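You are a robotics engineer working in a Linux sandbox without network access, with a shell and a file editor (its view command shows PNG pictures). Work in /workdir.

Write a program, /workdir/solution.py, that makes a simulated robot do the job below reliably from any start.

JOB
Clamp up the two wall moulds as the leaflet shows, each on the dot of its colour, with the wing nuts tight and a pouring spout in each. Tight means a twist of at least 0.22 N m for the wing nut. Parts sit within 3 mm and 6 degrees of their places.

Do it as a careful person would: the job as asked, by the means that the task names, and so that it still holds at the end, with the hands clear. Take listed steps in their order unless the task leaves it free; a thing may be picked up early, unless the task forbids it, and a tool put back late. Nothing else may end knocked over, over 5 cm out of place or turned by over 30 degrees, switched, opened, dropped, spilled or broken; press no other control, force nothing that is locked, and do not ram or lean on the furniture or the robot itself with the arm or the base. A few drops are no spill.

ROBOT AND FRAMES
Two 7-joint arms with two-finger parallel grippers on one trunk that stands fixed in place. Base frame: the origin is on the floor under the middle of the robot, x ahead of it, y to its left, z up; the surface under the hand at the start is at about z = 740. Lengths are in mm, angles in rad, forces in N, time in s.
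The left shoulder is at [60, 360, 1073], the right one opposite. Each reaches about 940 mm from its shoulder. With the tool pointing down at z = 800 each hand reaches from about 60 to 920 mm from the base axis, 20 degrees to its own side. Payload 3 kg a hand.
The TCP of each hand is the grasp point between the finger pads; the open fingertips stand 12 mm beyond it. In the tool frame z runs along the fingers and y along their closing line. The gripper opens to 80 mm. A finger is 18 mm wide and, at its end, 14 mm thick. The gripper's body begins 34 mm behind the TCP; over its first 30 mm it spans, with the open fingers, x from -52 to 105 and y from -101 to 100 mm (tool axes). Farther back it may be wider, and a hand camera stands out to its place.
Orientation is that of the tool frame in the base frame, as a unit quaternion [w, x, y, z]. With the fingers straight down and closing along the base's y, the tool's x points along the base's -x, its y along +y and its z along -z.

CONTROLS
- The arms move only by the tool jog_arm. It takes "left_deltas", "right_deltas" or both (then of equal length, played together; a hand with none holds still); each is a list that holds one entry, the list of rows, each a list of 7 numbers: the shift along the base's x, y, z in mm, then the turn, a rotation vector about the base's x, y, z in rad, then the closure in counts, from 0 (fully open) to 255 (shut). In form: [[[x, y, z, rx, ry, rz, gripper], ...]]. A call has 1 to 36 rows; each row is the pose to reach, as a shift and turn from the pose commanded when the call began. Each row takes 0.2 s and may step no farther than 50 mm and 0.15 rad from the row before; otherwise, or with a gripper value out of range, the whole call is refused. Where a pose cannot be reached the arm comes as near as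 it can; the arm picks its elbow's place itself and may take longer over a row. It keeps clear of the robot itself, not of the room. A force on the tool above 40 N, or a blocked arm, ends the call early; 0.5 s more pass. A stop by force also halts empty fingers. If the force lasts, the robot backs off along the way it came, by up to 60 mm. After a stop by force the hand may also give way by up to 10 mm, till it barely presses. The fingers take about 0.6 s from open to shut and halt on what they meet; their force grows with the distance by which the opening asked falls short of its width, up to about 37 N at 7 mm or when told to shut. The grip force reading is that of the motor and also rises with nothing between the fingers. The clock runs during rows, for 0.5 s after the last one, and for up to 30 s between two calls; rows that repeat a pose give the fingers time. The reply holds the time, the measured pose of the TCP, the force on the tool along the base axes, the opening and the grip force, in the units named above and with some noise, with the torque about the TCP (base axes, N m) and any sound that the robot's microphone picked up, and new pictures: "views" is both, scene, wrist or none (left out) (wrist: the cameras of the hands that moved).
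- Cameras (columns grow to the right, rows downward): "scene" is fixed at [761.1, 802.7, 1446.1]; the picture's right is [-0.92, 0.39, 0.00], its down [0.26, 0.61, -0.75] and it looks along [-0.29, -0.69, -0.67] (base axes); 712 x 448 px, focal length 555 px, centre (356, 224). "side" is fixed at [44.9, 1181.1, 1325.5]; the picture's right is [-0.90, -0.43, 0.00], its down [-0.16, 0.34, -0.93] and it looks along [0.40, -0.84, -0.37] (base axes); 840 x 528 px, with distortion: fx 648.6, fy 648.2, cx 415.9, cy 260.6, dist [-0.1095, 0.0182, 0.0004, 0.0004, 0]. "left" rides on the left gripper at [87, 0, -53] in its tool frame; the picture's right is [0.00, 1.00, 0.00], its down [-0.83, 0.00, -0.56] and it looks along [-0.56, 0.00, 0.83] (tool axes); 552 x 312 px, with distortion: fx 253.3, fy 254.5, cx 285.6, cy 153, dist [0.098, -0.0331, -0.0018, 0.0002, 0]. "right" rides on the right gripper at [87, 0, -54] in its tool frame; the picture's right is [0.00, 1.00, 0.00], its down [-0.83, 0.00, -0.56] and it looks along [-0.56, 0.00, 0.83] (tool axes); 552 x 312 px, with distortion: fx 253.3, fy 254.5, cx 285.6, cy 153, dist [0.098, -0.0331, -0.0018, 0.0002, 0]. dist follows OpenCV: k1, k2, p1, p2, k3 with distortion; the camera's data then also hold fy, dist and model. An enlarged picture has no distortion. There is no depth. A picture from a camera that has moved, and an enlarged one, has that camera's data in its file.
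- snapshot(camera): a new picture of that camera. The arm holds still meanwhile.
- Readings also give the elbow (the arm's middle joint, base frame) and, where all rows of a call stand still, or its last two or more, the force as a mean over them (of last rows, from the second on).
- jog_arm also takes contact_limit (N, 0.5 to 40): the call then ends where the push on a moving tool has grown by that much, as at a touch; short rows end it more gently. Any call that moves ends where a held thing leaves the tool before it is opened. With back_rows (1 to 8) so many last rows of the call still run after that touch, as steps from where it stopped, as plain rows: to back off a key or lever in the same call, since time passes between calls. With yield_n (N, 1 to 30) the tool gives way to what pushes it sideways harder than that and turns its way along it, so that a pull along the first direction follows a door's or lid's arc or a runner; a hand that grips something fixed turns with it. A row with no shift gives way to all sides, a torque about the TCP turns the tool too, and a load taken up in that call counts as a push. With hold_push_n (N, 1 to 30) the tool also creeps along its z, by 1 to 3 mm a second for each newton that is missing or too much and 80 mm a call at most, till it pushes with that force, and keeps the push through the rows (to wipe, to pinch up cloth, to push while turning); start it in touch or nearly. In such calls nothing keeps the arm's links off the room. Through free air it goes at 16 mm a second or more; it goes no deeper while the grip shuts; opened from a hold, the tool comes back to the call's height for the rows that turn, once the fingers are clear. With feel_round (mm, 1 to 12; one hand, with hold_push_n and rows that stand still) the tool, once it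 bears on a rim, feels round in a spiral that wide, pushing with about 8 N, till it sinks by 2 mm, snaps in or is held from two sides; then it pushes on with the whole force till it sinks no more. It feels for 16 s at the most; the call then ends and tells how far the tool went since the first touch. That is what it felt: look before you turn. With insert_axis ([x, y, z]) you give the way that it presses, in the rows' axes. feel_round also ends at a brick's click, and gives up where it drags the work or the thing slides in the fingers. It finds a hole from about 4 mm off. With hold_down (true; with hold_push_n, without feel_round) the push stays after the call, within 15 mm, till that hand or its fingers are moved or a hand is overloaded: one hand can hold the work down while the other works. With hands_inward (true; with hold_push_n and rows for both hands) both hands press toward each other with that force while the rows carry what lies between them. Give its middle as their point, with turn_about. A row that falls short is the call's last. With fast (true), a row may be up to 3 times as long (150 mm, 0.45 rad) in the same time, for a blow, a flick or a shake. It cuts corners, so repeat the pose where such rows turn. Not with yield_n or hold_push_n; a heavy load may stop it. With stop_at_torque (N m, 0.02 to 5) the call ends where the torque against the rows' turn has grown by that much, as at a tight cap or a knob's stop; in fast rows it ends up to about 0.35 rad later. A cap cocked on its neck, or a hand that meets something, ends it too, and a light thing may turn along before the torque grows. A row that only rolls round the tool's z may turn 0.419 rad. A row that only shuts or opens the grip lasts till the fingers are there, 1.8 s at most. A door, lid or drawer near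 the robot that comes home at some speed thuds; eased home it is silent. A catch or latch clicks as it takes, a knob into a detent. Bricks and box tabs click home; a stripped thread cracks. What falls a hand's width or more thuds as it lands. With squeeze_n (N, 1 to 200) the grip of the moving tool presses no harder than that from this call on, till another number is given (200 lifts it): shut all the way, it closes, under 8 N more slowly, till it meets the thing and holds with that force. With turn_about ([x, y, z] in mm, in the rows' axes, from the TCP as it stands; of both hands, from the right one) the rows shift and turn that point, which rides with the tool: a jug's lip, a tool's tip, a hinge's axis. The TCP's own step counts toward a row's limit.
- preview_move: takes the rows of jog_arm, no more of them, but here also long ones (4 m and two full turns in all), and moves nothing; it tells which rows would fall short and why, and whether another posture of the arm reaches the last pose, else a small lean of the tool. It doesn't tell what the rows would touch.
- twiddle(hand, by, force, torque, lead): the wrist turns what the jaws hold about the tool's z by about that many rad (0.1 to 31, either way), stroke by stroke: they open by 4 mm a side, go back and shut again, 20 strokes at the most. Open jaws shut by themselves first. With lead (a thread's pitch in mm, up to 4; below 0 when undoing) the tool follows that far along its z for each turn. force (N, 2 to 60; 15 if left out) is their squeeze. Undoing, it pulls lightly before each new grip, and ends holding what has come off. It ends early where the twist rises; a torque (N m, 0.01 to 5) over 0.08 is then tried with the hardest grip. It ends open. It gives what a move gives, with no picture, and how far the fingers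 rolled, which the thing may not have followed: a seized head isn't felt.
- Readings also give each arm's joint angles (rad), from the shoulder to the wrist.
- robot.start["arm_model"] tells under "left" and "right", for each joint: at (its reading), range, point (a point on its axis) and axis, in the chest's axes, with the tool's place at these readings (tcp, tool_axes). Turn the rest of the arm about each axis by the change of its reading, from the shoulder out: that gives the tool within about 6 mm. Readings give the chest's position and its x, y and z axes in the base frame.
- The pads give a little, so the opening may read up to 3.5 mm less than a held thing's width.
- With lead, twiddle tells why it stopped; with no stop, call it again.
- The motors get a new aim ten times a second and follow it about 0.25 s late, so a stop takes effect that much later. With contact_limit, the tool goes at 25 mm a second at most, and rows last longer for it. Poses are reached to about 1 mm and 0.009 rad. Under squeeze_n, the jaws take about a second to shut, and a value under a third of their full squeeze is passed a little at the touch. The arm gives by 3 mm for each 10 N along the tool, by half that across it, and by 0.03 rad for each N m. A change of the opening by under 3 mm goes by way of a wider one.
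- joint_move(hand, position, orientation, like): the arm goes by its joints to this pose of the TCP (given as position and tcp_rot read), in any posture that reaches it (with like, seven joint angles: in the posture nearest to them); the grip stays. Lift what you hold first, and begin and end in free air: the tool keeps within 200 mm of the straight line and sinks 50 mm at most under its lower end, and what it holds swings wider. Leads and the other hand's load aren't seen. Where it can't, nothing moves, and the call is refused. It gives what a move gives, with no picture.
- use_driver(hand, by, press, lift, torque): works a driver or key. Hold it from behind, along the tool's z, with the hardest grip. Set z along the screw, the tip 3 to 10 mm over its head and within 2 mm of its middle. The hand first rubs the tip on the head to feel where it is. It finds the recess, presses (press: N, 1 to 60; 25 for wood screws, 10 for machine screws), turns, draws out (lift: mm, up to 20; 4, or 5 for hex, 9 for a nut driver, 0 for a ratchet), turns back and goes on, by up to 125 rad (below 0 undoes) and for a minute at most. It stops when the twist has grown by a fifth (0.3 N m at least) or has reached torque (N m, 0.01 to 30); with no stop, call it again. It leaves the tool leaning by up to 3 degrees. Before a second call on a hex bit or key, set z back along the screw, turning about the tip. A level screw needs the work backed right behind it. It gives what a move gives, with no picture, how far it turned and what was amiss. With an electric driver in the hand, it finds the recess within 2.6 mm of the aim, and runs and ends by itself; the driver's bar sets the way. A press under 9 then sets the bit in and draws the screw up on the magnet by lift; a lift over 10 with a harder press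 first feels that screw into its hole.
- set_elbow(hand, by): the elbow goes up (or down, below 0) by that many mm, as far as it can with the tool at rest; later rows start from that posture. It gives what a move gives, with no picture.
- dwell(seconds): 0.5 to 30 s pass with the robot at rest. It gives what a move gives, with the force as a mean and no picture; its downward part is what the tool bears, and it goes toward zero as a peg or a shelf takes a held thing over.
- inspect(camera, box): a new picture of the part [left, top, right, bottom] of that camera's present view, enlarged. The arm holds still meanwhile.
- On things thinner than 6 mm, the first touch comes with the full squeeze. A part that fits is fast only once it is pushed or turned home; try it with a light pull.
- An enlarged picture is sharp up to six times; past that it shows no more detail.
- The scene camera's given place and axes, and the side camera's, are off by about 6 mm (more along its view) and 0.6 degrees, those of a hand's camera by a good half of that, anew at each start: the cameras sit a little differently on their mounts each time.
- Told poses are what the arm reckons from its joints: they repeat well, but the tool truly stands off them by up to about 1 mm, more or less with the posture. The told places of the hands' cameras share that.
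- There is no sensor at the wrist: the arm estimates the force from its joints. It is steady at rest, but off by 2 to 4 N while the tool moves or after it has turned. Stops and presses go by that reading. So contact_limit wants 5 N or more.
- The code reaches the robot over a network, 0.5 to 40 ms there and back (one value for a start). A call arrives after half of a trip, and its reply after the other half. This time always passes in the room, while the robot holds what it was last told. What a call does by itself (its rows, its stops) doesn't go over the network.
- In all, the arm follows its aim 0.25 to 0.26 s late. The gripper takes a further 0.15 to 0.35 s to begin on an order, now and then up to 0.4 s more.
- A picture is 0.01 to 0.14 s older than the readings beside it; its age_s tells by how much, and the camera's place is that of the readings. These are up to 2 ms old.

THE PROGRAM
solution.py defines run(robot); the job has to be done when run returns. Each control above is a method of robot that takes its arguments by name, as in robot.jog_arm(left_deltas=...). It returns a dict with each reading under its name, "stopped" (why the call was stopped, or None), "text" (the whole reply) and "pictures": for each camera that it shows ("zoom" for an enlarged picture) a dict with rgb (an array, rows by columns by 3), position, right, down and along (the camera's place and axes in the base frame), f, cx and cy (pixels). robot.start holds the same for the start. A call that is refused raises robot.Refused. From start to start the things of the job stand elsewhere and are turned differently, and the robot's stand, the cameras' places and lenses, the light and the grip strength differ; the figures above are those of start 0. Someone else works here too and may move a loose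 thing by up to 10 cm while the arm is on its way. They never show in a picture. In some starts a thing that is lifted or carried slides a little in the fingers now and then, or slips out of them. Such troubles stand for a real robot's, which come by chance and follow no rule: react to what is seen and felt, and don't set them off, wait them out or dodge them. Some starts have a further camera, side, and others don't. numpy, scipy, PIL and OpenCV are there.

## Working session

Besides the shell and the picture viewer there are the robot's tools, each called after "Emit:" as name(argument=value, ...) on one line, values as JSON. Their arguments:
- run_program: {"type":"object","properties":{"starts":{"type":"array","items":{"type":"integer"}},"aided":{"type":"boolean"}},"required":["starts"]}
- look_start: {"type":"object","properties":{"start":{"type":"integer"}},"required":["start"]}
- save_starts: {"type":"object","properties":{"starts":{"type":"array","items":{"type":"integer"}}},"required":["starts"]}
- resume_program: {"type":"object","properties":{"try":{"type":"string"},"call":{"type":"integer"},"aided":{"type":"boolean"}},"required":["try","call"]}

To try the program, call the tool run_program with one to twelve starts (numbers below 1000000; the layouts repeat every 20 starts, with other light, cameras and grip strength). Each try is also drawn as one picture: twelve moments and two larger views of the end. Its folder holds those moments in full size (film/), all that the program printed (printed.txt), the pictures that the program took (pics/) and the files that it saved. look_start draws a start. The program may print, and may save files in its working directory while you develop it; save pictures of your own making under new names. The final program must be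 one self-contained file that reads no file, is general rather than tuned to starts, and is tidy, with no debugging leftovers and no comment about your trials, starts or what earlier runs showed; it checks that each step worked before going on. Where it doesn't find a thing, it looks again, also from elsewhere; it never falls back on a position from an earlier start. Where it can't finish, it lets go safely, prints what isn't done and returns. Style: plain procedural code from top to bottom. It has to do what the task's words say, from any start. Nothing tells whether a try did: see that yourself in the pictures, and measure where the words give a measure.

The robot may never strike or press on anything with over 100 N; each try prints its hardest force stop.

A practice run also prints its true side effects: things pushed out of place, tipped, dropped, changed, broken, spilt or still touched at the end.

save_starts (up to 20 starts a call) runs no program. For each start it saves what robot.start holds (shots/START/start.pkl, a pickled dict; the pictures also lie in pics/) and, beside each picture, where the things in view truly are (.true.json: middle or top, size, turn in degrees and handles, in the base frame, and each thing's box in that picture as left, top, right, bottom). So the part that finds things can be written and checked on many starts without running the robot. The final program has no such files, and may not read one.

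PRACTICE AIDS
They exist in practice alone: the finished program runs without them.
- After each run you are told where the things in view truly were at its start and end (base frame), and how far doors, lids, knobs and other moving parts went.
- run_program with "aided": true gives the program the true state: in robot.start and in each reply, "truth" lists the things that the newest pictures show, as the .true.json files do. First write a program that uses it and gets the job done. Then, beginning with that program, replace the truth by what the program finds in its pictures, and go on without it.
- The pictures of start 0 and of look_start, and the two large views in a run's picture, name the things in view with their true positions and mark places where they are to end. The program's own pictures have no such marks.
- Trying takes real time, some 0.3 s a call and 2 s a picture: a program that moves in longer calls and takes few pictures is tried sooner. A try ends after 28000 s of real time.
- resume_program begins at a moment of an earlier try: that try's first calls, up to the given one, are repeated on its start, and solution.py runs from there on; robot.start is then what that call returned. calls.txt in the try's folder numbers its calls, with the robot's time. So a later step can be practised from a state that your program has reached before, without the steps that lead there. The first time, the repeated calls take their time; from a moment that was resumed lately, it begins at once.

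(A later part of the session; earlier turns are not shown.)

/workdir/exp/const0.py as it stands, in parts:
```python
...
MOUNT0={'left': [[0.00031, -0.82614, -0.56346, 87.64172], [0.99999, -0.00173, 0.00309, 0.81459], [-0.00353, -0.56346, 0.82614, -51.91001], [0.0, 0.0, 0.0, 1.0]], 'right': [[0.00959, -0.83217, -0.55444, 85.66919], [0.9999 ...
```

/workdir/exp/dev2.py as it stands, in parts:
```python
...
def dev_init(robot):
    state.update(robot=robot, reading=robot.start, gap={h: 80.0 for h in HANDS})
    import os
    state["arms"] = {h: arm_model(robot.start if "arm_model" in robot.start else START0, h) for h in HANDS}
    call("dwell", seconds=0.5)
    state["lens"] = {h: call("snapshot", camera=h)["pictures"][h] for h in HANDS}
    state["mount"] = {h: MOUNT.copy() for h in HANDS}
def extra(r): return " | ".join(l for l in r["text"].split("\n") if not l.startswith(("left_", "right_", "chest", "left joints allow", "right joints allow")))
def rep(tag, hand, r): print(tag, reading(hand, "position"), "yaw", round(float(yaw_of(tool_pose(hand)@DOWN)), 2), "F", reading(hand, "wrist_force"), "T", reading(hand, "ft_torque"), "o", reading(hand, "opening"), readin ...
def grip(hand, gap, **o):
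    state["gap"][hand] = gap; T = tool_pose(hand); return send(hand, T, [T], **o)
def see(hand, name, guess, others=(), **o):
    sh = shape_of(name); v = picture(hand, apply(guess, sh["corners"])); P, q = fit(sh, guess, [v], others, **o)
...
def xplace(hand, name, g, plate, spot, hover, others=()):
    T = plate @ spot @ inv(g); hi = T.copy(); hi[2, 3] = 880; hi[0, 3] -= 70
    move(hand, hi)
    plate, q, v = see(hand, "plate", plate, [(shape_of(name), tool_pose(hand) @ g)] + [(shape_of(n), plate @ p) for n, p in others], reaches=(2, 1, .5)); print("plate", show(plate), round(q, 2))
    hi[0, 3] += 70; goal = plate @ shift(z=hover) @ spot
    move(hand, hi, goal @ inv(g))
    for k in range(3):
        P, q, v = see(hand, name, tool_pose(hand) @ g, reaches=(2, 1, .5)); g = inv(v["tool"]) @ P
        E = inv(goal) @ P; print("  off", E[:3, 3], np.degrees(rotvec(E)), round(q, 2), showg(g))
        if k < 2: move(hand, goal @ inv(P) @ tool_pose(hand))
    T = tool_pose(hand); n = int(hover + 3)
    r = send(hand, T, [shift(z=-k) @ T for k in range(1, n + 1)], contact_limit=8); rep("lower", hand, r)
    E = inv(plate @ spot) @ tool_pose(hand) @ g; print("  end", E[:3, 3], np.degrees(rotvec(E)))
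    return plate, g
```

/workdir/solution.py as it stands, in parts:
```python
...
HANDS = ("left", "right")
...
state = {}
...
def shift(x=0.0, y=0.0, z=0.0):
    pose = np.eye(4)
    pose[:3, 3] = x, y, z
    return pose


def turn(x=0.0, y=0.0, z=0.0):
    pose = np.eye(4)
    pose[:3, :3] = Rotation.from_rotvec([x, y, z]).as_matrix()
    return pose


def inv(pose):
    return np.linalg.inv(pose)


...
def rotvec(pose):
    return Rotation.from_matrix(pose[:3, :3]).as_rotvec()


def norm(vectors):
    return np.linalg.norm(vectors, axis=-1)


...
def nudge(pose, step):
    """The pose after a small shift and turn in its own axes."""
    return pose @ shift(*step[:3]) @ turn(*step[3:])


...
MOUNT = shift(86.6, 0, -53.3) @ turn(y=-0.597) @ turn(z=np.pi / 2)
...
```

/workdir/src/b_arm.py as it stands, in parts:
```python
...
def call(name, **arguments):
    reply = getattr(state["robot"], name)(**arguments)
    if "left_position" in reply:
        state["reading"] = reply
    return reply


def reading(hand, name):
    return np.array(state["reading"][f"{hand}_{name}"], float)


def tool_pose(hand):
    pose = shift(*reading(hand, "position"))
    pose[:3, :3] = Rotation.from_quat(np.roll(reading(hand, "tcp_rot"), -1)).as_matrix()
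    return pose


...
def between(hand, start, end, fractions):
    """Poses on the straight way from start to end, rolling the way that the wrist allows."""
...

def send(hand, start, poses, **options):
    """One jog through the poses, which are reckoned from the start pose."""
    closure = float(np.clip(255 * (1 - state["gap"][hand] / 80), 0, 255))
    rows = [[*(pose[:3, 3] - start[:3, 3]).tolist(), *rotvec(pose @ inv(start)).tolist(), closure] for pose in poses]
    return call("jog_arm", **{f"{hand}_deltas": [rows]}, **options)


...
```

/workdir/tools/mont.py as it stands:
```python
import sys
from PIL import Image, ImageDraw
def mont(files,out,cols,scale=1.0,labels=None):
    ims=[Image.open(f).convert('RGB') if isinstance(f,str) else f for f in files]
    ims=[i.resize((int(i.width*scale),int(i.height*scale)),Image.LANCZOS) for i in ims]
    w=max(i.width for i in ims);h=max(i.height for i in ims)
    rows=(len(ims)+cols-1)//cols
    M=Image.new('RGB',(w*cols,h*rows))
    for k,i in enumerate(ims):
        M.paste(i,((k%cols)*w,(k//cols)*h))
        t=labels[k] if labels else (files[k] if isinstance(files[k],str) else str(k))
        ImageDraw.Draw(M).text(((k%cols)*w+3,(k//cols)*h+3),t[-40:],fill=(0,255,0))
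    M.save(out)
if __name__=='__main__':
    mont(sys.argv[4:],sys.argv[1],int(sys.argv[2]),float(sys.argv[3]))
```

View /workdir/start0/pics/000_scene.png

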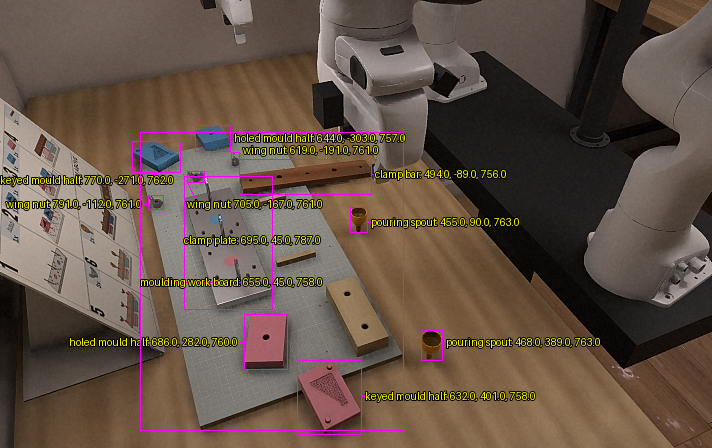

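```bash
cd /workdir && ls runs/008_start0 runs/008_start0/* | head -40; cat runs/008_start0/printed.txt | cut -c1-600; ls shots/0 shots/0/pics; cat shots/0/pics/000_scene.true.json | head -c 3000; ls view
```

```text
runs/008_start0/calls.txt
runs/008_start0/film.png
runs/008_start0/printed.txt
runs/008_start0/solution.py

runs/008_start0:
calls.txt
film
film.png
pics
printed.txt
solution.py

runs/008_start0/film:
00_213s.png
01_267s.png
02_267s.png
03_318s.png
04_318s.png
05_369s.png
06_369s.png
07_420s.png
08_420s.png
09_471s.png
10_471s.png
11_471s.png

runs/008_start0/pics:
178_left.json
178_left.png
179_right.json
179_right.png
182_zoom.json
182_zoom.png
185_zoom.json
185_zoom.png
188_zoom.json
188_zoom.png
191_zoom.json
191_zoom.png
tw [694.  -71.  830.8] yaw -0.04 F [-4.6  4.3 -3.2] T [-0.76 -0.48  0.31] o 44.4 0.1 clock: 266.7 | fingers rolled: 12.601 | strokes: 5
[([694.0, 45.0, 787.0], -90.0, 0), ([694.0, -71.0, 827.0], -159.0, 0)] 87.33585524559021
tw [693.3 -71.1 830.3] yaw -0.07 F [-5.7  5.2 -4.3] T [-0.85 -0.62  0.28] o 23.5 0.1 clock: 317.5 | fingers rolled: 12.601 | strokes: 6
[([694.0, 45.0, 787.0], -90.0, 0), ([694.0, -71.0, 827.0], 153.0, 0)] 180.16978311538696
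tw [693.2 -71.  829.4] yaw -0.12 F [-5.5  5.1 -2.8] T [-0.84 -0.58  0.32] o 23.5 0.0 clock: 368.9 | fingers rolled: 12.601 | strokes: 6
[([694.0, 45.0, 787.0], -90.0, 0), ([694.0, -71.0, 827.0], 150.0, 0)] 275.01818656921387
tw [693.7 -71.3 828.8] yaw -0.15 F [-5.8  5.6 -3.5] T [-0.93 -0.62  0.35] o 23.5 0.0 clock: 419.8 | fingers rolled: 12.601 | strokes: 6
[([694.0, 45.0, 787.0], -90.0, 0), ([694.0, -71.0, 827.0], 148.0, 0)] 359.0835654735565
tw [693.3 -71.6 827.9] yaw -0.19 F [-5.5  5.2 -2.7] T [-0.98 -0.55  0.34] o 23.5 0.1 clock: 470.5 | fingers rolled: 12.601 | strokes: 6
[([694.0, 45.0, 787.0], -90.0, 0), ([694.0, -71.0, 827.0], 146.0, 0)] 454.8750846385956
{'stopped': None, 'clock': 470.5, 'chest position': [-0.2, 0.0, 1072.9], 'chest axes': [[1.0, 0.0, 0.0], [0.0, 1.0, 0.0], [0.0, 0.0, 1.0]], 'fingers rolled': 12.601, 'strokes': 6, 'pictures': {}}
shots/0:
pics
start.pkl

shots/0/pics:
000_left.json
000_left.png
000_left.true.json
000_right.json
000_right.png
000_right.true.json
000_scene.json
000_scene.png
000_scene.true.json
000_side.json
000_side.png
000_side.true.json
{"time_s": 0.0, "things": [{"name": "clamp plate", "centre": [695.0, 45.0, 787.0], "size": [290.0, 90.0, 72.0], "yaw": -90.0, "tilt": 0, "foot_top_z": [751.0, 823.0], "box": [184, 176, 272, 309]}, {"name": "keyed mould half", "centre": [632.0, 401.0, 758.0], "size": [85.0, 55.0, 23.0], "yaw": -84.0, "tilt": 9, "foot_top_z": [740.0, 777.0], "box": [297, 360, 361, 434]}, {"name": "holed mould half", "centre": [686.0, 282.0, 760.0], "size": [85.0, 55.0, 18.0], "yaw": -111.0, "tilt": 0, "foot_top_z": [751.0, 769.0], "box": [244, 314, 287, 369]}, {"name": "pouring spout", "centre": [455.0, 90.0, 763.0], "size": [30.0, 29.0, 46.0], "yaw": -10.0, "tilt": 0, "foot_top_z": [740.0, 786.0], "box": [350, 207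, 367, 232]}, {"name": "keyed mould half", "centre": [770.0, -271.0, 762.0], "size": [85.0, 55.0, 23.0], "yaw": -60.0, "tilt": 0, "foot_top_z": [751.0, 774.0], "box": [132, 141, 180, 172]}, {"name": "holed mould half", "centre": [644.0, -303.0, 757.0], "size": [85.0, 55.0, 18.0], "yaw": 95.0, "tilt": 10, "foot_top_z": [740.0, 774.0], "box": [195, 125, 230, 151]}, {"name": "pouring spout", "centre": [468.0, 389.0, 763.0], "size": [30.0, 29.0, 46.0], "yaw": -84.0, "tilt": 0, "foot_top_z": [740.0, 786.0], "box": [421, 330, 442, 360]}, {"name": "clamp bar", "centre": [494.0, -89.0, 756.0], "size": [270.0, 50.0, 12.0], "yaw": -4.0, "tilt": 4, "foot_top_z": [740.0, 772.0], "box": [239, 159, 371, 194]}, {"name": "wing nut", "centre": [705.0, -167.0, 761.0], "size": [36.0, 16.0, 20.0], "yaw": 145.0, "tilt": 0, "foot_top_z": [751.0, 771.0], "box": [187, 171, 204, 182]}, {"name": "wing nut", "centre": [791.0, -112.0, 761.0], "size": [36.0, 16.0, 20.0], "yaw": 125.0, "tilt": 0, "foot_top_z": [751.0, 771.0], "box": [148, 195, 163, 209]}, {"name": "wing nut", "centre": [619.0, -191.0, 761.0], "size": [36.0, 16.0, 20.0], "yaw": 82.0, "tilt": 0, "foot_top_z": [751.0, 771.0], "box": [231, 152, 239, 167]}, {"name": "moulding work board", "centre": [655.0, 45.0, 758.0], "size": [660.0, 300.0, 37.0], "yaw": -90.0, "tilt": 0, "foot_top_z": [740.0, 777.0], "box": [140, 132, 403, 430]}]}a.png
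b.png
```

```bash
cd /workdir && python - <<'E'
s=open('src/b_arm.py').read()
i=s.index('def send(')
s=s[:i]+'''def send(hand, poses, gaps=None, free=False, **options):
    """One jog through the poses. The pose last ordered is kept up to date from where the tool lands in free air."""
    start = state["aim"][hand]
    gaps = gaps or [state["gap"][hand]] * len(poses)
    rows = [[*(pose[:3, 3] - start[:3, 3]).tolist(), *rotvec(pose @ inv(start)).tolist(),
             float(np.clip(255 * (1 - gap / 80), 0, 255))] for pose, gap in zip(poses, gaps)]
    reply = call("jog_arm", **{f"{hand}_deltas": [rows]}, **options)
    state["gap"][hand] = gaps[-1]
    off = inv(poses[-1]) @ tool_pose(hand)
    if reply["stopped"] or "hold_push_n" in options or "yield_n" in options:
        state["aim"][hand], state["landings"][hand] = tool_pose(hand), 0
    elif free:
        state["landings"][hand] = min(state["landings"][hand] + 1, 5)
        state["aim"][hand] = nudge(poses[-1], np.r_[off[:3, 3], rotvec(off)] / state["landings"][hand])
    else:
        state["aim"][hand] = poses[-1]
    return reply


def move(hand, *targets, stride=40.0, free=True, **options):
    """Straight moves through the targets, easing in and out, at most stride mm a row."""
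    poses = [state["aim"][hand]]
    for target in targets:
        rough = between(hand, poses[-1], target, np.linspace(0, 1, 9))
        angle = 8 * max(norm(rotvec(b @ inv(a))) for a, b in zip(rough, rough[1:]))
        count = int(1.3 * max(norm(target[:3, 3] - poses[-1][:3, 3]) / stride, angle / 0.13)) + 1
        even = np.arange(1, count + 1) / count
        poses += between(hand, poses[-1], target, even - 0.3 * np.sin(2 * np.pi * even) / (2 * np.pi))
    poses = poses[1:] + poses[-1:]
    while poses:
        start = state["aim"][hand]
        count = next((k for k, pose in enumerate(poses[:36]) if norm(rotvec(pose @ inv(start))) > 2.4), 36)
        reply = send(hand, poses[:count], free=free and len(poses) <= count, **options)
        if reply["stopped"]:
            break
        poses = poses[count:]
    return reply


def grip(hand, gap, **options):
    return send(hand, [state["aim"][hand]], [gap], **options)
'''
open('src/b_arm.py','w').write(s)
d=open('exp/dev2.py').read()
d=d.replace('''    state["mount"] = {h: MOUNT.copy() for h in HANDS}
''','''    state["mount"] = {h: MOUNT.copy() for h in HANDS}
    state["aim"] = {h: tool_pose(h) for h in HANDS}; state["landings"] = {h: 0 for h in HANDS}
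''')
d=d.replace('''def grip(hand, gap, **o):
    state["gap"][hand] = gap; T = tool_pose(hand); return send(hand, T, [T], **o)
''','')
d=d.replace('''T = tool_pose(hand); n = int(hover + 3)
    r = send(hand, T, [''','''T = state["aim"][hand]; n = int(hover + 3)
    r = send(hand, [''').replace("move(hand, goal @ inv(P) @ tool_pose(hand))","move(hand, goal @ inv(g))")
open('exp/dev2.py','w').write(d)
E
cat > exp/e5.py <<'E'

def nut_truth(r): return [(t["centre"], t["yaw"], t["tilt"]) for t in r.get("truth", []) if t["name"] == "clamp plate" or t["name"] == "wing nut" and t["centre"][2] > 800]
def run(robot):
    dev_init(robot); state["mount"] = {h: np.array(m) for h, m in MOUNT0.items()}
    hand = "right"; state["gap"][hand] = 0; t0 = time.time()
    print(reading(hand, "joint angles"))
    for k in range(18):
        T = state["aim"][hand]
        try:
            r = send(hand, [T @ turn(z=np.pi * j / 8) @ shift(z=0.5 * j / 8) for j in range(1, 9)], stop_at_torque=0.2)
        except robot.Refused as e:
            print("refused", e); r = send(hand, [T @ turn(z=np.pi * j / 8) for j in range(1, 9)], stop_at_torque=0.2)
        rep(f"s{k}", hand, r)
        print("   ", nut_truth(call("inspect", camera=hand, box=[190, 200, 380, 310])), round(time.time() - t0))
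        if r["stopped"]: break
        E = state["aim"][hand]
        r = send(hand, [E] + [E @ turn(z=-np.pi * j / 8) for j in range(1, 9)] + [E @ turn(z=-np.pi)], [48] * 9 + [0])
        rep(f"b{k}", hand, r)
    for k in range(12):
        T = state["aim"][hand]
        r = send(hand, [T @ turn(z=0.04)] * 3); rep(f"t{k}", hand, r)
    print("   ", nut_truth(call("inspect", camera=hand, box=[190, 200, 380, 310])), round(time.time() - t0))
E
cat src/*.py exp/dev2.py exp/const0.py exp/e5.py > solution.py
```

```text
(no output)
```

Emit:
resume_program(try="006_start0", call=146, aided=true)

```text
start 0: the program ran to its end; ended at 232 s after 18 calls; force stops 0; side effects: mould nut is still touched; picture: runs/009_start0/film.png
truly, at the start (base frame, mm): clamp plate middle [695.0, 45.0, 787.0], turned -90.0 degrees; keyed mould half middle [632.0, 401.0, 758.0], turned -84.0 degrees; holed mould half middle [686.0, 282.0, 760.0], turned -111.0 degrees; pouring spout middle [455.0, 90.0, 763.0], turned -10.0 degrees; keyed mould half middle [770.0, -271.0, 762.0], turned -60.0 degrees; holed mould half middle [644.0, -303.0, 757.0], turned 95.0 degrees; pouring spout middle [468.0, 389.0, 763.0], turned -84.0 degrees; clamp bar middle [494.0, -89.0, 756.0], turned -4.0 degrees; wing nut middle [705.0, -167.0, 761.0], turned 145.0 degrees; wing nut middle [791.0, -112.0, 761.0], turned 125.0 degrees; wing nut middle [619.0, -191.0, 761.0], turned 82.0 degrees; moulding work board middle [655.0, 45.0, 758.0], turned -90.0 degrees
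truly, at the end (base frame, mm): clamp plate middle [695.0, 45.0, 787.0], turned -90.0 degrees; keyed mould half middle [695.0, 103.0, 776.0], turned -90.0 degrees; holed mould half middle [694.0, 104.0, 792.0], turned -90.0 degrees; pouring spout middle [455.0, 90.0, 763.0], turned -10.0 degrees; keyed mould half middle [695.0, -13.0, 776.0], turned -90.0 degrees; holed mould half middle [695.0, -13.0, 792.0], turned 90.0 degrees; pouring spout middle [468.0, 389.0, 763.0], turned -84.0 degrees; clamp bar middle [694.0, 45.0, 807.0], turned 90.0 degrees; wing nut middle [705.0, -167.0, 761.0], turned 145.0 degrees; wing nut middle [791.0, -112.0, 761.0], turned 125.0 degrees; wing nut middle [694.0, -71.0, 829.0], turned 95.0 degrees; moulding work board middle [655.0, 45.0, 758.0], turned -90.0 degrees; moulding leaflet middle [932.0, 27.0, 873.0], turned -88.0 degrees; yellow plug middle [390.0, 658.0, 746.0], turned -91.0 degrees; red plug middle [342.0, 675.0, 746.0], turned -91.0 degrees; blue plug middle [390.0, 692.0, 746.0], turned -91.0 degrees
[-0.23  0.99  0.84  1.54 -0.82  1.   -2.29]
s0 [694.5 -71.5 832.9] yaw 2.15 F [ 0.   1.  -0.3] T [-0.22 -0.19  0.17] o 15.0 36.8 clock: 218.6 | stopped in row 3 (right hand): the torque grew by the amount asked; the commanded pose is now the measured one
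    [([695.0, 45.0, 787.0], -90.0, 0), ([694.0, -71.0, 829.0], 122.0, 0)] 4
t0 [694.5 -71.5 832.9] yaw 2.11 F [-1.3  0.7 -1. ] T [-0.19 -0.28  0.11] o 15.0 36.9 clock: 219.8
t1 [694.5 -71.5 832.9] yaw 2.07 F [-1.6  2.1 -1.5] T [-0.37 -0.31  0.21] o 15.0 37.0 clock: 220.9
t2 [694.5 -71.5 832.9] yaw 2.03 F [-0.9  0.3 -1.4] T [-0.2  -0.21  0.15] o 15.0 37.1 clock: 222.0
t3 [694.4 -71.5 832.9] yaw 1.99 F [-1.9  1.8 -1. ] T [-0.35 -0.31  0.23] o 15.0 36.9 clock: 223.2
t4 [694.4 -71.5 832.8] yaw 1.95 F [-2.1  0.6 -1. ] T [-0.18 -0.27  0.14] o 15.0 37.0 clock: 224.3
t5 [694.4 -71.5 832.8] yaw 1.91 F [-2.2  1.5 -1.2] T [-0.24 -0.28  0.13] o 15.0 36.9 clock: 225.4
t6 [694.4 -71.5 832.8] yaw 1.87 F [-1.4  1.2 -0.5] T [-0.23 -0.21  0.19] o 15.0 37.3 clock: 226.6
t7 [694.3 -71.5 832.8] yaw 1.83 F [-1.4  0.3 -0.2] T [-0.13 -0.18  0.25] o 15.0 37.1 clock: 227.7
t8 [694.3 -71.5 832.8] yaw 1.79 F [-2.2  1.8 -0.9] T [-0.28 -0.23  0.26] o 15.0 37.1 clock: 228.8
t9 [694.3 -71.5 832.8] yaw 1.75 F [-1.2  2.1 -1. ] T [-0.28 -0.08  0.21] o 15.0 37.4 clock: 230.0
t10 [694.4 -71.6 833. ] yaw 1.71 F [-1.8  2.2 -1.3] T [-0.34 -0.18  0.21] o 15.0 36.8 clock: 231.1
t11 [694.4 -71.6 833. ] yaw 1.67 F [-0.6  2.1 -1.8] T [-0.28 -0.07  0.2 ] o 15.0 37.1 clock: 232.2
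    [([695.0, 45.0, 787.0], -90.0, 0), ([694.0, -71.0, 829.0], 95.0, 0)] 26
```

```bash
cd /workdir && cat > exp/e5.py <<'E'

def nut_truth(r): return [(t["centre"], t["yaw"], t["tilt"]) for t in r.get("truth", []) if t["name"] == "clamp plate" or t["name"] == "wing nut" and t["centre"][2] > 800]
def run(robot):
    dev_init(robot); state["mount"] = {h: np.array(m) for h, m in MOUNT0.items()}
    hand = "right"; state["gap"][hand] = 0; t0 = time.time()
    print(reading(hand, "joint angles"))
    for k in range(16):
        n = 1 if 1 < k < 9 else 8
        for i in range(n):
            T = state["aim"][hand]
            r = send(hand, [T @ turn(z=np.pi * j / 8) @ shift(z=0.5 * j / 8) for j in range(1, 8 // n + 1)])
            rep(f"s{k}.{i}", hand, r)
        print("   ", nut_truth(call("inspect", camera=hand, box=[190, 200, 380, 310])), round(time.time() - t0))
        if r["stopped"]: break
        E = state["aim"][hand]
        r = send(hand, [E] + [E @ turn(z=-np.pi * j / 8) for j in range(1, 9)] + [E @ turn(z=-np.pi)] * 2, [48] * 10 + [0])
        rep(f"b{k}", hand, r)
E
cat src/*.py exp/dev2.py exp/const0.py exp/e5.py > solution.py
```

```text
(no output)
```

Emit:
resume_program(try="006_start0", call=146, aided=true)

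```text
start 0: the program ran to its end; ended at 360 s after 114 calls; force stops 1, the hardest at 40 N; side effects: none; picture: runs/010_start0/film.png
truly, at the start (base frame, mm): clamp plate middle [695.0, 45.0, 787.0], turned -90.0 degrees; keyed mould half middle [632.0, 401.0, 758.0], turned -84.0 degrees; holed mould half middle [686.0, 282.0, 760.0], turned -111.0 degrees; pouring spout middle [455.0, 90.0, 763.0], turned -10.0 degrees; keyed mould half middle [770.0, -271.0, 762.0], turned -60.0 degrees; holed mould half middle [644.0, -303.0, 757.0], turned 95.0 degrees; pouring spout middle [468.0, 389.0, 763.0], turned -84.0 degrees; clamp bar middle [494.0, -89.0, 756.0], turned -4.0 degrees; wing nut middle [705.0, -167.0, 761.0], turned 145.0 degrees; wing nut middle [791.0, -112.0, 761.0], turned 125.0 degrees; wing nut middle [619.0, -191.0, 761.0], turned 82.0 degrees; moulding work board middle [655.0, 45.0, 758.0], turned -90.0 degrees
truly, at the end (base frame, mm): clamp plate middle [766.0, -4.0, 787.0], turned -102.0 degrees; keyed mould half middle [778.0, 53.0, 776.0], turned -103.0 degrees; holed mould half middle [778.0, 53.0, 792.0], turned -102.0 degrees; pouring spout middle [455.0, 90.0, 763.0], turned -10.0 degrees; keyed mould half middle [754.0, -60.0, 776.0], turned -103.0 degrees; holed mould half middle [754.0, -60.0, 792.0], turned 78.0 degrees; pouring spout middle [468.0, 389.0, 763.0], turned -84.0 degrees; clamp bar middle [766.0, -5.0, 819.0], turned 78.0 degrees; wing nut middle [705.0, -167.0, 761.0], turned 145.0 degrees; wing nut middle [797.0, -111.0, 761.0], turned 96.0 degrees; wing nut middle [741.0, -117.0, 822.0], turned -165.0 degrees; moulding work board middle [655.0, 45.0, 758.0], turned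 -90.0 degrees; moulding leaflet middle [950.0, 21.0, 873.0], turned -91.0 degrees; yellow plug middle [390.0, 658.0, 746.0], turned -91.0 degrees; red plug middle [342.0, 675.0, 746.0], turned -91.0 degrees; blue plug middle [390.0, 692.0, 746.0], turned -91.0 degrees
easured one
s14.2 [691.5 -66.5 826. ] yaw 2.36 F [-2.4  5.2  0.3] T [-0.16 -0.13  1.12] o 19.6 37.1 clock: 339.6 | stops so far: 1, the hardest at 40 N
s14.3 [690.9 -65.4 827.2] yaw 1.95 F [-5.6  7.1  3.5] T [-0.23 -0.38  0.55] o 23.3 36.9 clock: 340.4 | stops so far: 1, the hardest at 40 N
s14.4 [692.7 -65.8 827. ] yaw 1.54 F [-1.7  9.4 -0.4] T [-0.32 -0.45  0.06] o 11.1 37.0 clock: 341.1 | stops so far: 1, the hardest at 40 N
s14.5 [692.6 -64.3 826.4] yaw 1.17 F [-1.7  3.4 -1.5] T [-0.49 -0.36  0.26] o 0.0 25.8 clock: 342.2 | stops so far: 1, the hardest at 40 N | stopped in row 1 (right hand): the held thing left the tool; the commanded pose is now the measured one
s14.6 [694.4 -63.7 827.2] yaw 0.78 F [ 1.2  5.9 -2.3] T [-0.52 -0.52  0.23] o 0.0 26.5 clock: 343.0 | stops so far: 1, the hardest at 40 N
s14.7 [694.9 -64.3 827.7] yaw 0.39 F [ 1.9  7.9 -2.5] T [-0.76 -0.5   0.35] o 0.0 26.2 clock: 343.7 | stops so far: 1, the hardest at 40 N
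    [([740.0, 20.0, 787.0], -118.0, 0), ([685.0, -82.0, 822.0], -173.0, 0)] 250
b14 [693.1 -65.4 827.3] yaw -2.75 F [-0.2 -3.2  1.1] T [-0.01 -0.24 -0.03] o 0.0 28.1 clock: 348.9 | stops so far: 1, the hardest at 40 N
s15.0 [692.5 -64.2 826.9] yaw 3.13 F [-2.2 -2.1  2.6] T [ 0.11 -0.21  0.09] o 0.0 29.3 clock: 349.6 | stops so far: 1, the hardest at 40 N
s15.1 [692.1 -65.  825.7] yaw 2.73 F [-0.2 -0.7 -0.2] T [0.04 0.09 0.11] o 0.0 28.9 clock: 350.4 | stops so far: 1, the hardest at 40 N
s15.2 [691.2 -63.  826.7] yaw 2.35 F [-3.5  3.1  1.3] T [-0.23 -0.17  0.06] o 0.0 28.3 clock: 351.1 | stops so far: 1, the hardest at 40 N
s15.3 [690.5 -61.1 826.6] yaw 1.96 F [-4.1  7.4  0. ] T [-0.29 -0.11  0.18] o 0.0 28.7 clock: 351.8 | stops so far: 1, the hardest at 40 N
s15.4 [691.1 -61.7 826.2] yaw 1.56 F [-5.2  7.  -0.9] T [-0.25 -0.15  0.14] o 0.0 29.0 clock: 352.6 | stops so far: 1, the hardest at 40 N
s15.5 [692.3 -64.  826.6] yaw 1.16 F [-6.8  2.8 -1.2] T [-0.39 -0.31  0.13] o 0.0 28.8 clock: 353.3 | stops so far: 1, the hardest at 40 N
s15.6 [691.1 -62.1 825.6] yaw 0.78 F [-7.7  7.7 -0.9] T [-0.58 -0.41  0.32] o 0.0 28.4 clock: 354.0 | stops so far: 1, the hardest at 40 N
s15.7 [691.6 -62.  825.7] yaw 0.38 F [-8.   8.5 -1.3] T [-0.62 -0.61  0.35] o 0.0 28.7 clock: 354.8 | stops so far: 1, the hardest at 40 N
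    [([754.0, 3.0, 787.0], -109.0, 3), ([718.0, -106.0, 823.0], -170.0, 3)] 269
b15 [692.4 -64.7 825. ] yaw -2.75 F [-1.4 -0.4  0.1] T [ 0.01 -0.18  0.03] o 0.0 28.4 clock: 359.8 | stops so far: 1, the hardest at 40 N
```

```bash
cd /workdir && cut -c1-230 runs/010_start0/printed.txt
```

```text
[-0.23  0.99  0.84  1.54 -0.82  1.   -2.29]
s0.0 [694.7 -71.2 833. ] yaw 2.75 F [ 3.1 -1.6  0.4] T [ 0.02 -0.11  0.07] o 15.0 36.9 clock: 217.8
s0.1 [694.6 -71.4 832.9] yaw 2.36 F [ 3.2 -2.2 -0.1] T [-0.12 -0.01  0.2 ] o 15.0 37.5 clock: 218.6
s0.2 [694.4 -71.5 832.9] yaw 1.97 F [-1.   1.9 -0.3] T [-0.27 -0.29  0.19] o 15.0 36.5 clock: 219.4
s0.3 [694.1 -71.4 833.1] yaw 1.58 F [-1.2  1.2 -0.6] T [-0.29 -0.18  0.24] o 15.0 36.9 clock: 220.2
s0.4 [693.9 -71.3 833. ] yaw 1.18 F [-4.7 -0.9 -1.1] T [-0.31 -0.33  0.26] o 15.0 36.9 clock: 221.0
s0.5 [693.7 -71.2 832.9] yaw 0.79 F [-4.5 -1.  -0.5] T [-0.38 -0.39  0.24] o 15.0 36.3 clock: 221.7
s0.6 [693.6 -71.  832.9] yaw 0.4 F [-3.   3.7 -3.8] T [-0.64 -0.27  0.38] o 15.0 37.4 clock: 222.4
s0.7 [693.5 -70.7 832.8] yaw 0.01 F [-4.5  3.8 -2.5] T [-0.71 -0.57  0.43] o 15.0 36.4 clock: 223.2
    [([695.0, 45.0, 787.0], -90.0, 0), ([694.0, -71.0, 828.0], 0.0, 0)] 12
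b0 [694.  -70.8 832.4] yaw -3.13 F [-0.4 -2.6  0. ] T [-0.03  0.08  0.07] o 15.0 37.3 clock: 227.7
s1.0 [694.  -70.8 832.4] yaw 2.76 F [-1.3 -0.8 -0.5] T [-0.09 -0.12  0.06] o 15.0 36.8 clock: 228.4
s1.1 [694.  -70.8 832.3] yaw 2.36 F [-2.   0.8 -0.8] T [-0.12 -0.29 -0.1 ] o 15.0 37.0 clock: 229.1
s1.2 [693.9 -70.9 832. ] yaw 1.97 F [-0.6 -0.1 -2.2] T [-0.15 -0.11  0.03] o 15.0 37.1 clock: 229.9
s1.3 [693.9 -70.9 831.9] yaw 1.57 F [-1.9  1.  -1.3] T [-0.34 -0.2   0.19] o 15.0 37.4 clock: 230.6
s1.4 [693.9 -70.9 831.8] yaw 1.18 F [-2.1  3.7 -2. ] T [-0.43 -0.3   0.27] o 15.0 36.7 clock: 231.3
s1.5 [693.9 -70.9 831.8] yaw 0.79 F [-2.8  0.8 -2.1] T [-0.46 -0.19  0.25] o 15.0 36.7 clock: 232.1
s1.6 [693.9 -70.9 831.7] yaw 0.4 F [-2.6  4.3 -3.7] T [-0.75 -0.21  0.25] o 15.0 37.0 clock: 232.8
s1.7 [693.9 -70.9 831.6] yaw 0.0 F [-4.4  6.  -2.5] T [-0.92 -0.42  0.34] o 15.0 36.6 clock: 233.6
    [([695.0, 45.0, 787.0], -90.0, 0), ([694.0, -71.0, 828.0], 180.0, 0)] 29
b1 [694.4 -71.  831.6] yaw -3.13 F [-1.5 -1.5 -0.4] T [-0.13 -0.11  0.  ] o 15.0 36.6 clock: 238.0
s2.0 [693.7 -71.  830.9] yaw 0.01 F [-4.3  4.9 -3.1] T [-0.83 -0.44  0.38] o 15.0 36.9 clock: 240.2
    [([695.0, 45.0, 787.0], -90.0, 0), ([694.0, -71.0, 827.0], 0.0, 0)] 40
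b2 [694.2 -71.2 831.1] yaw -3.14 F [-0.6 -0.5  0.6] T [-0.14 -0.02  0.04] o 15.0 36.9 clock: 244.7
s3.0 [693.8 -71.2 830.4] yaw 0.0 F [-4.6  5.6 -3.9] T [-0.92 -0.49  0.43] o 15.0 36.9 clock: 246.8
    [([695.0, 45.0, 787.0], -90.0, 0), ([694.0, -71.0, 827.0], -179.0, 0)] 50
b3 [693.8 -71.2 830.2] yaw -3.14 F [-0.9 -0.6 -0.4] T [-0.08 -0.22  0.01] o 15.0 36.8 clock: 251.5
s4.0 [694.3 -71.1 829.7] yaw 0.0 F [-3.7  5.7 -2.2] T [-0.9  -0.38  0.34] o 15.0 37.5 clock: 253.6
    [([695.0, 45.0, 787.0], -90.0, 0), ([694.0, -71.0, 826.0], 1.0, 0)] 60
b4 [694.1 -71.1 829.9] yaw -3.14 F [-2.5 -1.6 -0.2] T [-0.03 -0.17  0.01] o 15.0 37.2 clock: 258.3
s5.0 [694.  -71.1 829.3] yaw 0.0 F [-6.4  4.5 -2.5] T [-0.82 -0.67  0.53] o 15.0 37.2 clock: 260.4
    [([695.0, 45.0, 787.0], -90.0, 0), ([694.0, -71.0, 826.0], -178.0, 0)] 70
b5 [693.8 -71.1 829.2] yaw -3.14 F [-0.2 -0.2 -0.2] T [-0.07  0.03  0.05] o 15.0 36.8 clock: 265.1
s6.0 [694.6 -71.  828.5] yaw 0.0 F [-6.   4.3 -3. ] T [-0.76 -0.51  0.29] o 15.0 37.0 clock: 267.3
    [([695.0, 45.0, 787.0], -90.0, 0), ([694.0, -71.0, 825.0], 3.0, 0)] 82
b6 [694.1 -71.2 829.2] yaw -3.13 F [-0.7  0.2 -1.2] T [-0.09 -0.08 -0.03] o 15.0 37.2 clock: 271.9
s7.0 [694.  -71.3 828.5] yaw 0.0 F [-4.8  4.6 -3.4] T [-0.75 -0.4   0.43] o 15.0 36.4 clock: 274.0
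    [([695.0, 45.0, 787.0], -90.0, 0), ([694.0, -71.0, 825.0], -176.0, 0)] 95
b7 [694.  -71.3 828.4] yaw -3.14 F [-1.2 -2.3 -0.6] T [-0.17 -0.01  0.05] o 15.0 36.7 clock: 278.1
s8.0 [694.2 -71.3 827.8] yaw 0.0 F [-5.4  4.6 -3.4] T [-1.01 -0.56  0.21] o 15.0 37.3 clock: 280.3
    [([695.0, 45.0, 787.0], -90.0, 0), ([694.0, -71.0, 824.0], 6.0, 0)] 105
b8 [694.1 -71.3 827.7] yaw -3.14 F [-0.1 -0.5 -0.5] T [-0.07  0.01 -0.04] o 15.0 36.4 clock: 285.0
s9.0 [694.1 -71.3 827.6] yaw 2.75 F [-0.5  0.  -0.8] T [-0.28 -0.12 -0.06] o 15.0 37.0 clock: 285.8
s9.1 [694.1 -71.3 827.6] yaw 2.36 F [-0.6 -0.7 -0.7] T [-0.09 -0.07 -0.17] o 15.0 36.9 clock: 286.6
s9.2 [694.2 -71.3 827.5] yaw 1.96 F [-0.6  0.9 -1.2] T [-0.27 -0.31  0.03] o 15.0 36.8 clock: 287.3
s9.3 [694.1 -71.3 827.4] yaw 1.57 F [-3.6  0.  -0.7] T [-0.19 -0.36  0.05] o 15.0 36.5 clock: 288.0
s9.4 [694.1 -71.3 827.3] yaw 1.18 F [-2.6  0.3 -1.6] T [-0.34 -0.34  0.07] o 14.8 36.8 clock: 288.8
s9.5 [694.2 -71.3 827.3] yaw 0.79 F [-4.1  2.7 -2.1] T [-0.55 -0.39  0.16] o 14.3 36.8 clock: 289.5
s9.6 [694.  -71.2 827.1] yaw 0.4 F [-2.   4.7 -3.7] T [-0.76 -0.33  0.28] o 14.3 37.0 clock: 290.2
s9.7 [694.  -71.2 827. ] yaw 0.01 F [-5.2  5.4 -3.1] T [-0.92 -0.63  0.18] o 14.3 36.4 clock: 291.0
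    [([695.0, 45.0, 787.0], -90.0, 0), ([694.0, -71.0, 824.0], -158.0, 0)] 126
b9 [694.  -71.2 827.1] yaw -3.13 F [ 0.3 -0.2  0.1] T [-0.21  0.06  0.  ] o 14.3 36.5 clock: 295.6
s10.0 [694.  -71.2 827.1] yaw 2.75 F [-0.4 -0.2 -0.6] T [-0.07  0.01  0.01] o 14.3 37.0 clock: 296.4
s10.1 [694.  -71.2 827. ] yaw 2.36 F [ 0.6  0.  -1.8] T [-0.06 -0.12 -0.02] o 14.3 37.5 clock: 297.1
s10.2 [694.  -71.2 826.9] yaw 1.97 F [-2.3 -0.6 -0.6] T [-0.14 -0.22 -0.02] o 14.3 37.0 clock: 297.9
s10.3 [694.  -71.2 826.8] yaw 1.57 F [-3.3  0.1 -2.1] T [-0.31 -0.28  0.11] o 14.3 36.9 clock: 298.6
s10.4 [693.9 -71.2 826.8] yaw 1.18 F [-2.7  2.  -2. ] T [-0.34 -0.28  0.09] o 14.3 36.8 clock: 299.3
s10.5 [694.  -71.2 826.7] yaw 0.79 F [-4.   4.1 -2.8] T [-0.67 -0.45  0.18] o 14.3 36.9 clock: 300.1
s10.6 [694.  -71.2 826.6] yaw 0.39 F [-4.6  3.4 -2.1] T [-0.58 -0.5   0.35] o 14.3 37.0 clock: 300.8
s10.7 [694.2 -71.1 826.7] yaw 0.0 F [-5.   5.5 -3. ] T [-0.91 -0.55  0.33] o 14.3 37.0 clock: 301.5
    [([695.0, 45.0, 787.0], -90.0, 0), ([694.0, -71.0, 823.0], 23.0, 0)] 150
b10 [694.3 -71.1 826.6] yaw -3.14 F [ 0.4 -2.  -0.1] T [ 0.07 -0.09  0.01] o 14.3 36.6 clock: 305.4
s11.0 [694.3 -71.1 826.5] yaw 2.75 F [-0.4 -0.9 -0.3] T [-0.07  0.05 -0.03] o 14.3 37.4 clock: 306.1
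s11.1 [694.2 -71.1 826.5] yaw 2.36 F [-0.5  0.3 -1.5] T [-0.17 -0.18  0.02] o 14.3 36.8 clock: 306.8
s11.2 [694.2 -71.1 826.4] yaw 1.97 F [-1.1  0.5 -1.8] T [-0.11 -0.12  0.03] o 14.3 37.2 clock: 307.6
s11.3 [694.2 -71.1 826.3] yaw 1.57 F [-2.9  1.4 -0.2] T [-0.33 -0.24  0.04] o 14.3 36.9 clock: 308.3
s11.4 [694.2 -71.1 826.2] yaw 1.18 F [-3.6  2.4 -1.9] T [-0.52 -0.42  0.11] o 14.3 36.5 clock: 309.1
s11.5 [694.1 -71.1 826.2] yaw 0.79 F [-3.8  2.1 -2.8] T [-0.52 -0.26  0.3 ] o 14.3 36.6 clock: 309.9
s11.6 [694.3 -71.2 826. ] yaw 0.4 F [-3.7  4.8 -1.9] T [-0.64 -0.4   0.33] o 14.3 36.6 clock: 310.7
s11.7 [694.3 -71.2 825.9] yaw 0.0 F [-5.4  4.  -3.3] T [-0.87 -0.62  0.41] o 14.3 37.0 clock: 311.5
    [([695.0, 45.0, 787.0], -90.0, 0), ([694.0, -71.0, 823.0], -157.0, 0)] 175
b11 [693.9 -71.5 825.1] yaw -3.13 F [-1.1 -1.9 -0.2] T [-0.1  -0.04 -0.12] o 14.3 37.4 clock: 315.8
s12.0 [693.9 -71.4 825.1] yaw 2.75 F [-1.7 -1.3 -1.1] T [-0.05 -0.11 -0.09] o 14.3 36.8 clock: 316.5
s12.1 [694.  -71.4 825. ] yaw 2.36 F [-1.9  0.7 -1.4] T [-0.24 -0.1  -0.02] o 14.3 36.7 clock: 317.4
s12.2 [694.  -71.3 824.9] yaw 1.97 F [-1.1  1.  -0.9] T [-0.45 -0.14  0.09] o 14.3 37.1 clock: 318.1
s12.3 [694.1 -71.3 824.9] yaw 1.58 F [-2.6  2.2 -0.6] T [-0.21 -0.26  0.05] o 14.3 37.3 clock: 318.8
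s12.4 [694.2 -71.3 824.8] yaw 1.18 F [-1.9  3.  -2.2] T [-0.34 -0.17  0.2 ] o 14.3 36.7 clock: 319.6
s12.5 [694.1 -71.4 824.8] yaw 0.79 F [-4.6  0.6 -0.8] T [-0.39 -0.32  0.2 ] o 14.3 37.2 clock: 320.3
s12.6 [694.  -71.5 825. ] yaw 0.4 F [-4.8  4.9 -2.8] T [-0.86 -0.42  0.35] o 14.3 36.6 clock: 321.1
s12.7 [693.9 -71.5 825. ] yaw 0.0 F [-6.3  5.4 -2. ] T [-0.82 -0.59  0.32] o 14.3 37.2 clock: 321.8
    [([695.0, 45.0, 787.0], -90.0, 0), ([694.0, -71.0, 822.0], 24.0, 0)] 203
b12 [693.6 -71.5 825.2] yaw -3.14 F [-1.2 -2.7  0.9] T [-0.05 -0.1   0.  ] o 14.5 37.5 clock: 326.5
s13.0 [693.7 -71.3 825.1] yaw 2.75 F [-0.9 -1.6  2.4] T [-0.06 -0.05  0.04] o 14.3 37.4 clock: 327.3
s13.1 [693.7 -71.2 825. ] yaw 2.36 F [-1.  -1.5  0.7] T [ 0.07 -0.07 -0.08] o 14.3 37.3 clock: 328.1
s13.2 [693.9 -71.  824.9] yaw 1.97 F [-1.  -1.6  1.5] T [-0.16 -0.27  0.25] o 14.3 37.1 clock: 328.8
s13.3 [694.  -71.  824.8] yaw 1.58 F [-2.1  2.3  0.9] T [-0.39 -0.28  0.34] o 14.6 37.4 clock: 329.5
s13.4 [694.2 -71.2 824.6] yaw 1.18 F [-2.5  2.8 -1.5] T [-0.4  -0.2   0.37] o 14.6 37.0 clock: 330.4
s13.5 [693.7 -71.8 824.9] yaw 0.79 F [-4.1  0.6  0.5] T [-0.41 -0.33  0.37] o 14.5 37.2 clock: 331.1
s13.6 [693.4 -71.4 825.3] yaw 0.4 F [-6.9 -0.8  0.9] T [-0.38 -0.49  0.49] o 14.5 36.8 clock: 331.8
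s13.7 [693.3 -71.  825.4] yaw 0.01 F [-7.2  3.6 -0.4] T [-0.69 -0.46  0.45] o 14.3 36.7 clock: 332.6
    [([695.0, 45.0, 787.0], -90.0, 0), ([694.0, -71.0, 822.0], -152.0, 0)] 226
b13 [694.4 -70.8 825.7] yaw -3.13 F [-0.4 -1.1  4.8] T [-0.23  0.    0.11] o 14.3 37.4 clock: 337.1
s14.0 [692.7 -71.1 825.6] yaw 2.81 F [-6.8 -5.2  7.6] T [-0.04  0.02  1.87] o 20.6 36.8 clock: 337.9
s14.1 [691.7 -70.  825.8] yaw 2.76 F [-0.6 -2.7  1.3] T [ 0.05 -0.07  1.27] o 21.1 36.7 clock: 338.7 | stops so far: 1, the hardest at 40 N | stopped in row 1 (right hand): the force on the tool passed its limit at 40 N (the readi
s14.2 [691.5 -66.5 826. ] yaw 2.36 F [-2.4  5.2  0.3] T [-0.16 -0.13  1.12] o 19.6 37.1 clock: 339.6 | stops so far: 1, the hardest at 40 N
s14.3 [690.9 -65.4 827.2] yaw 1.95 F [-5.6  7.1  3.5] T [-0.23 -0.38  0.55] o 23.3 36.9 clock: 340.4 | stops so far: 1, the hardest at 40 N
s14.4 [692.7 -65.8 827. ] yaw 1.54 F [-1.7  9.4 -0.4] T [-0.32 -0.45  0.06] o 11.1 37.0 clock: 341.1 | stops so far: 1, the hardest at 40 N
s14.5 [692.6 -64.3 826.4] yaw 1.17 F [-1.7  3.4 -1.5] T [-0.49 -0.36  0.26] o 0.0 25.8 clock: 342.2 | stops so far: 1, the hardest at 40 N | stopped in row 1 (right hand): the held thing left the tool; the commanded pose is now th
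s14.6 [694.4 -63.7 827.2] yaw 0.78 F [ 1.2  5.9 -2.3] T [-0.52 -0.52  0.23] o 0.0 26.5 clock: 343.0 | stops so far: 1, the hardest at 40 N
s14.7 [694.9 -64.3 827.7] yaw 0.39 F [ 1.9  7.9 -2.5] T [-0.76 -0.5   0.35] o 0.0 26.2 clock: 343.7 | stops so far: 1, the hardest at 40 N
    [([740.0, 20.0, 787.0], -118.0, 0), ([685.0, -82.0, 822.0], -173.0, 0)] 250
b14 [693.1 -65.4 827.3] yaw -2.75 F [-0.2 -3.2  1.1] T [-0.01 -0.24 -0.03] o 0.0 28.1 clock: 348.9 | stops so far: 1, the hardest at 40 N
s15.0 [692.5 -64.2 826.9] yaw 3.13 F [-2.2 -2.1  2.6] T [ 0.11 -0.21  0.09] o 0.0 29.3 clock: 349.6 | stops so far: 1, the hardest at 40 N
s15.1 [692.1 -65.  825.7] yaw 2.73 F [-0.2 -0.7 -0.2] T [0.04 0.09 0.11] o 0.0 28.9 clock: 350.4 | stops so far: 1, the hardest at 40 N
s15.2 [691.2 -63.  826.7] yaw 2.35 F [-3.5  3.1  1.3] T [-0.23 -0.17  0.06] o 0.0 28.3 clock: 351.1 | stops so far: 1, the hardest at 40 N
s15.3 [690.5 -61.1 826.6] yaw 1.96 F [-4.1  7.4  0. ] T [-0.29 -0.11  0.18] o 0.0 28.7 clock: 351.8 | stops so far: 1, the hardest at 40 N
s15.4 [691.1 -61.7 826.2] yaw 1.56 F [-5.2  7.  -0.9] T [-0.25 -0.15  0.14] o 0.0 29.0 clock: 352.6 | stops so far: 1, the hardest at 40 N
s15.5 [692.3 -64.  826.6] yaw 1.16 F [-6.8  2.8 -1.2] T [-0.39 -0.31  0.13] o 0.0 28.8 clock: 353.3 | stops so far: 1, the hardest at 40 N
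s15.6 [691.1 -62.1 825.6] yaw 0.78 F [-7.7  7.7 -0.9] T [-0.58 -0.41  0.32] o 0.0 28.4 clock: 354.0 | stops so far: 1, the hardest at 40 N
s15.7 [691.6 -62.  825.7] yaw 0.38 F [-8.   8.5 -1.3] T [-0.62 -0.61  0.35] o 0.0 28.7 clock: 354.8 | stops so far: 1, the hardest at 40 N
    [([754.0, 3.0, 787.0], -109.0, 3), ([718.0, -106.0, 823.0], -170.0, 3)] 269
b15 [692.4 -64.7 825. ] yaw -2.75 F [-1.4 -0.4  0.1] T [ 0.01 -0.18  0.03] o 0.0 28.4 clock: 359.8 | stops so far: 1, the hardest at 40 N
```

View /workdir/runs/010_start0/film.png

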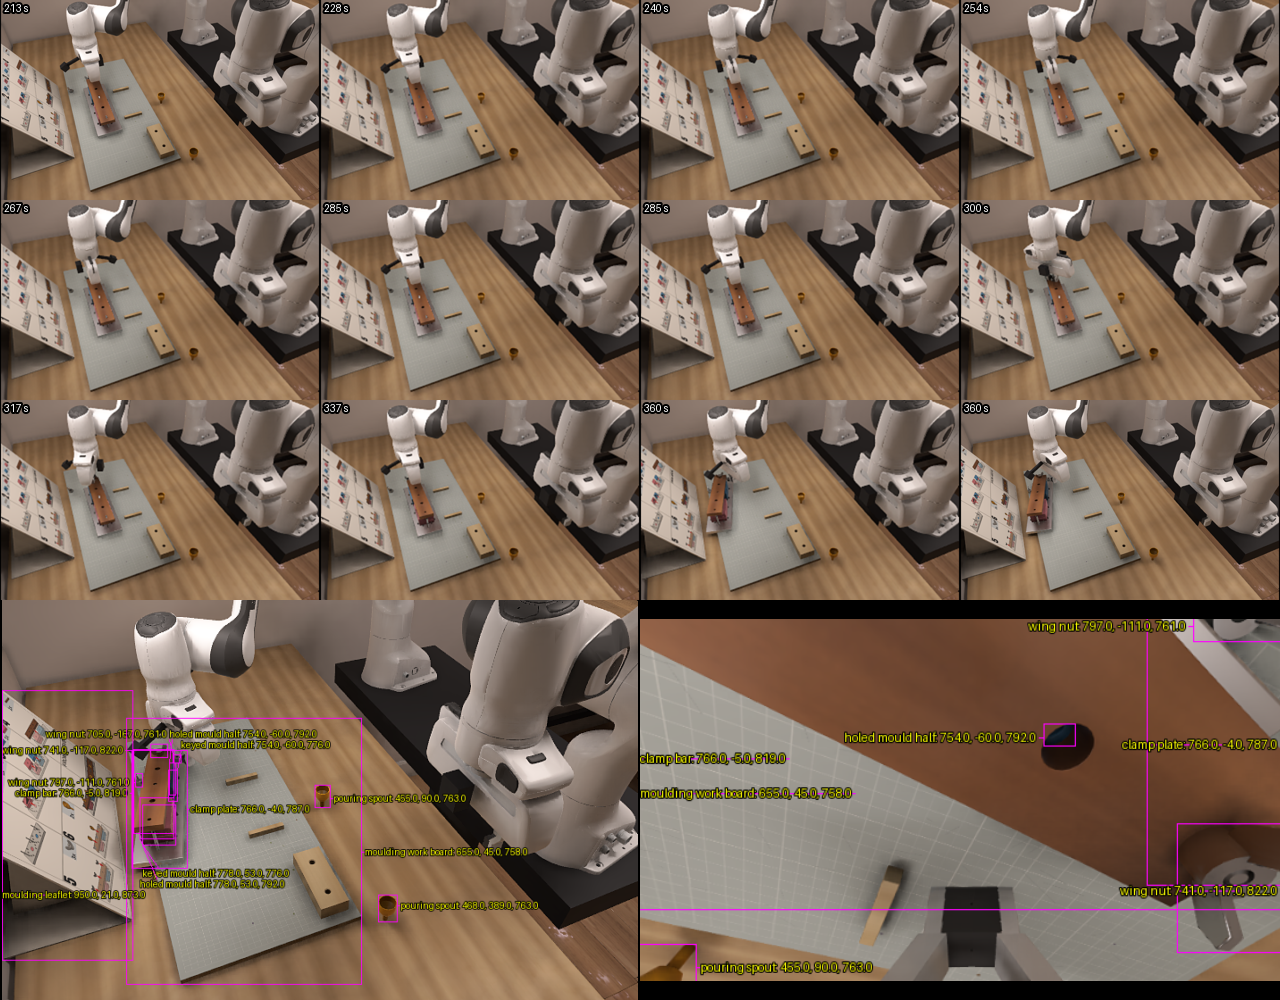

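```bash
cd /workdir && python tools/mont.py view/a.png 4 0.7 $(ls runs/010_start0/pics/*zoom.png | tail -8)
```

```text
(no output)
```

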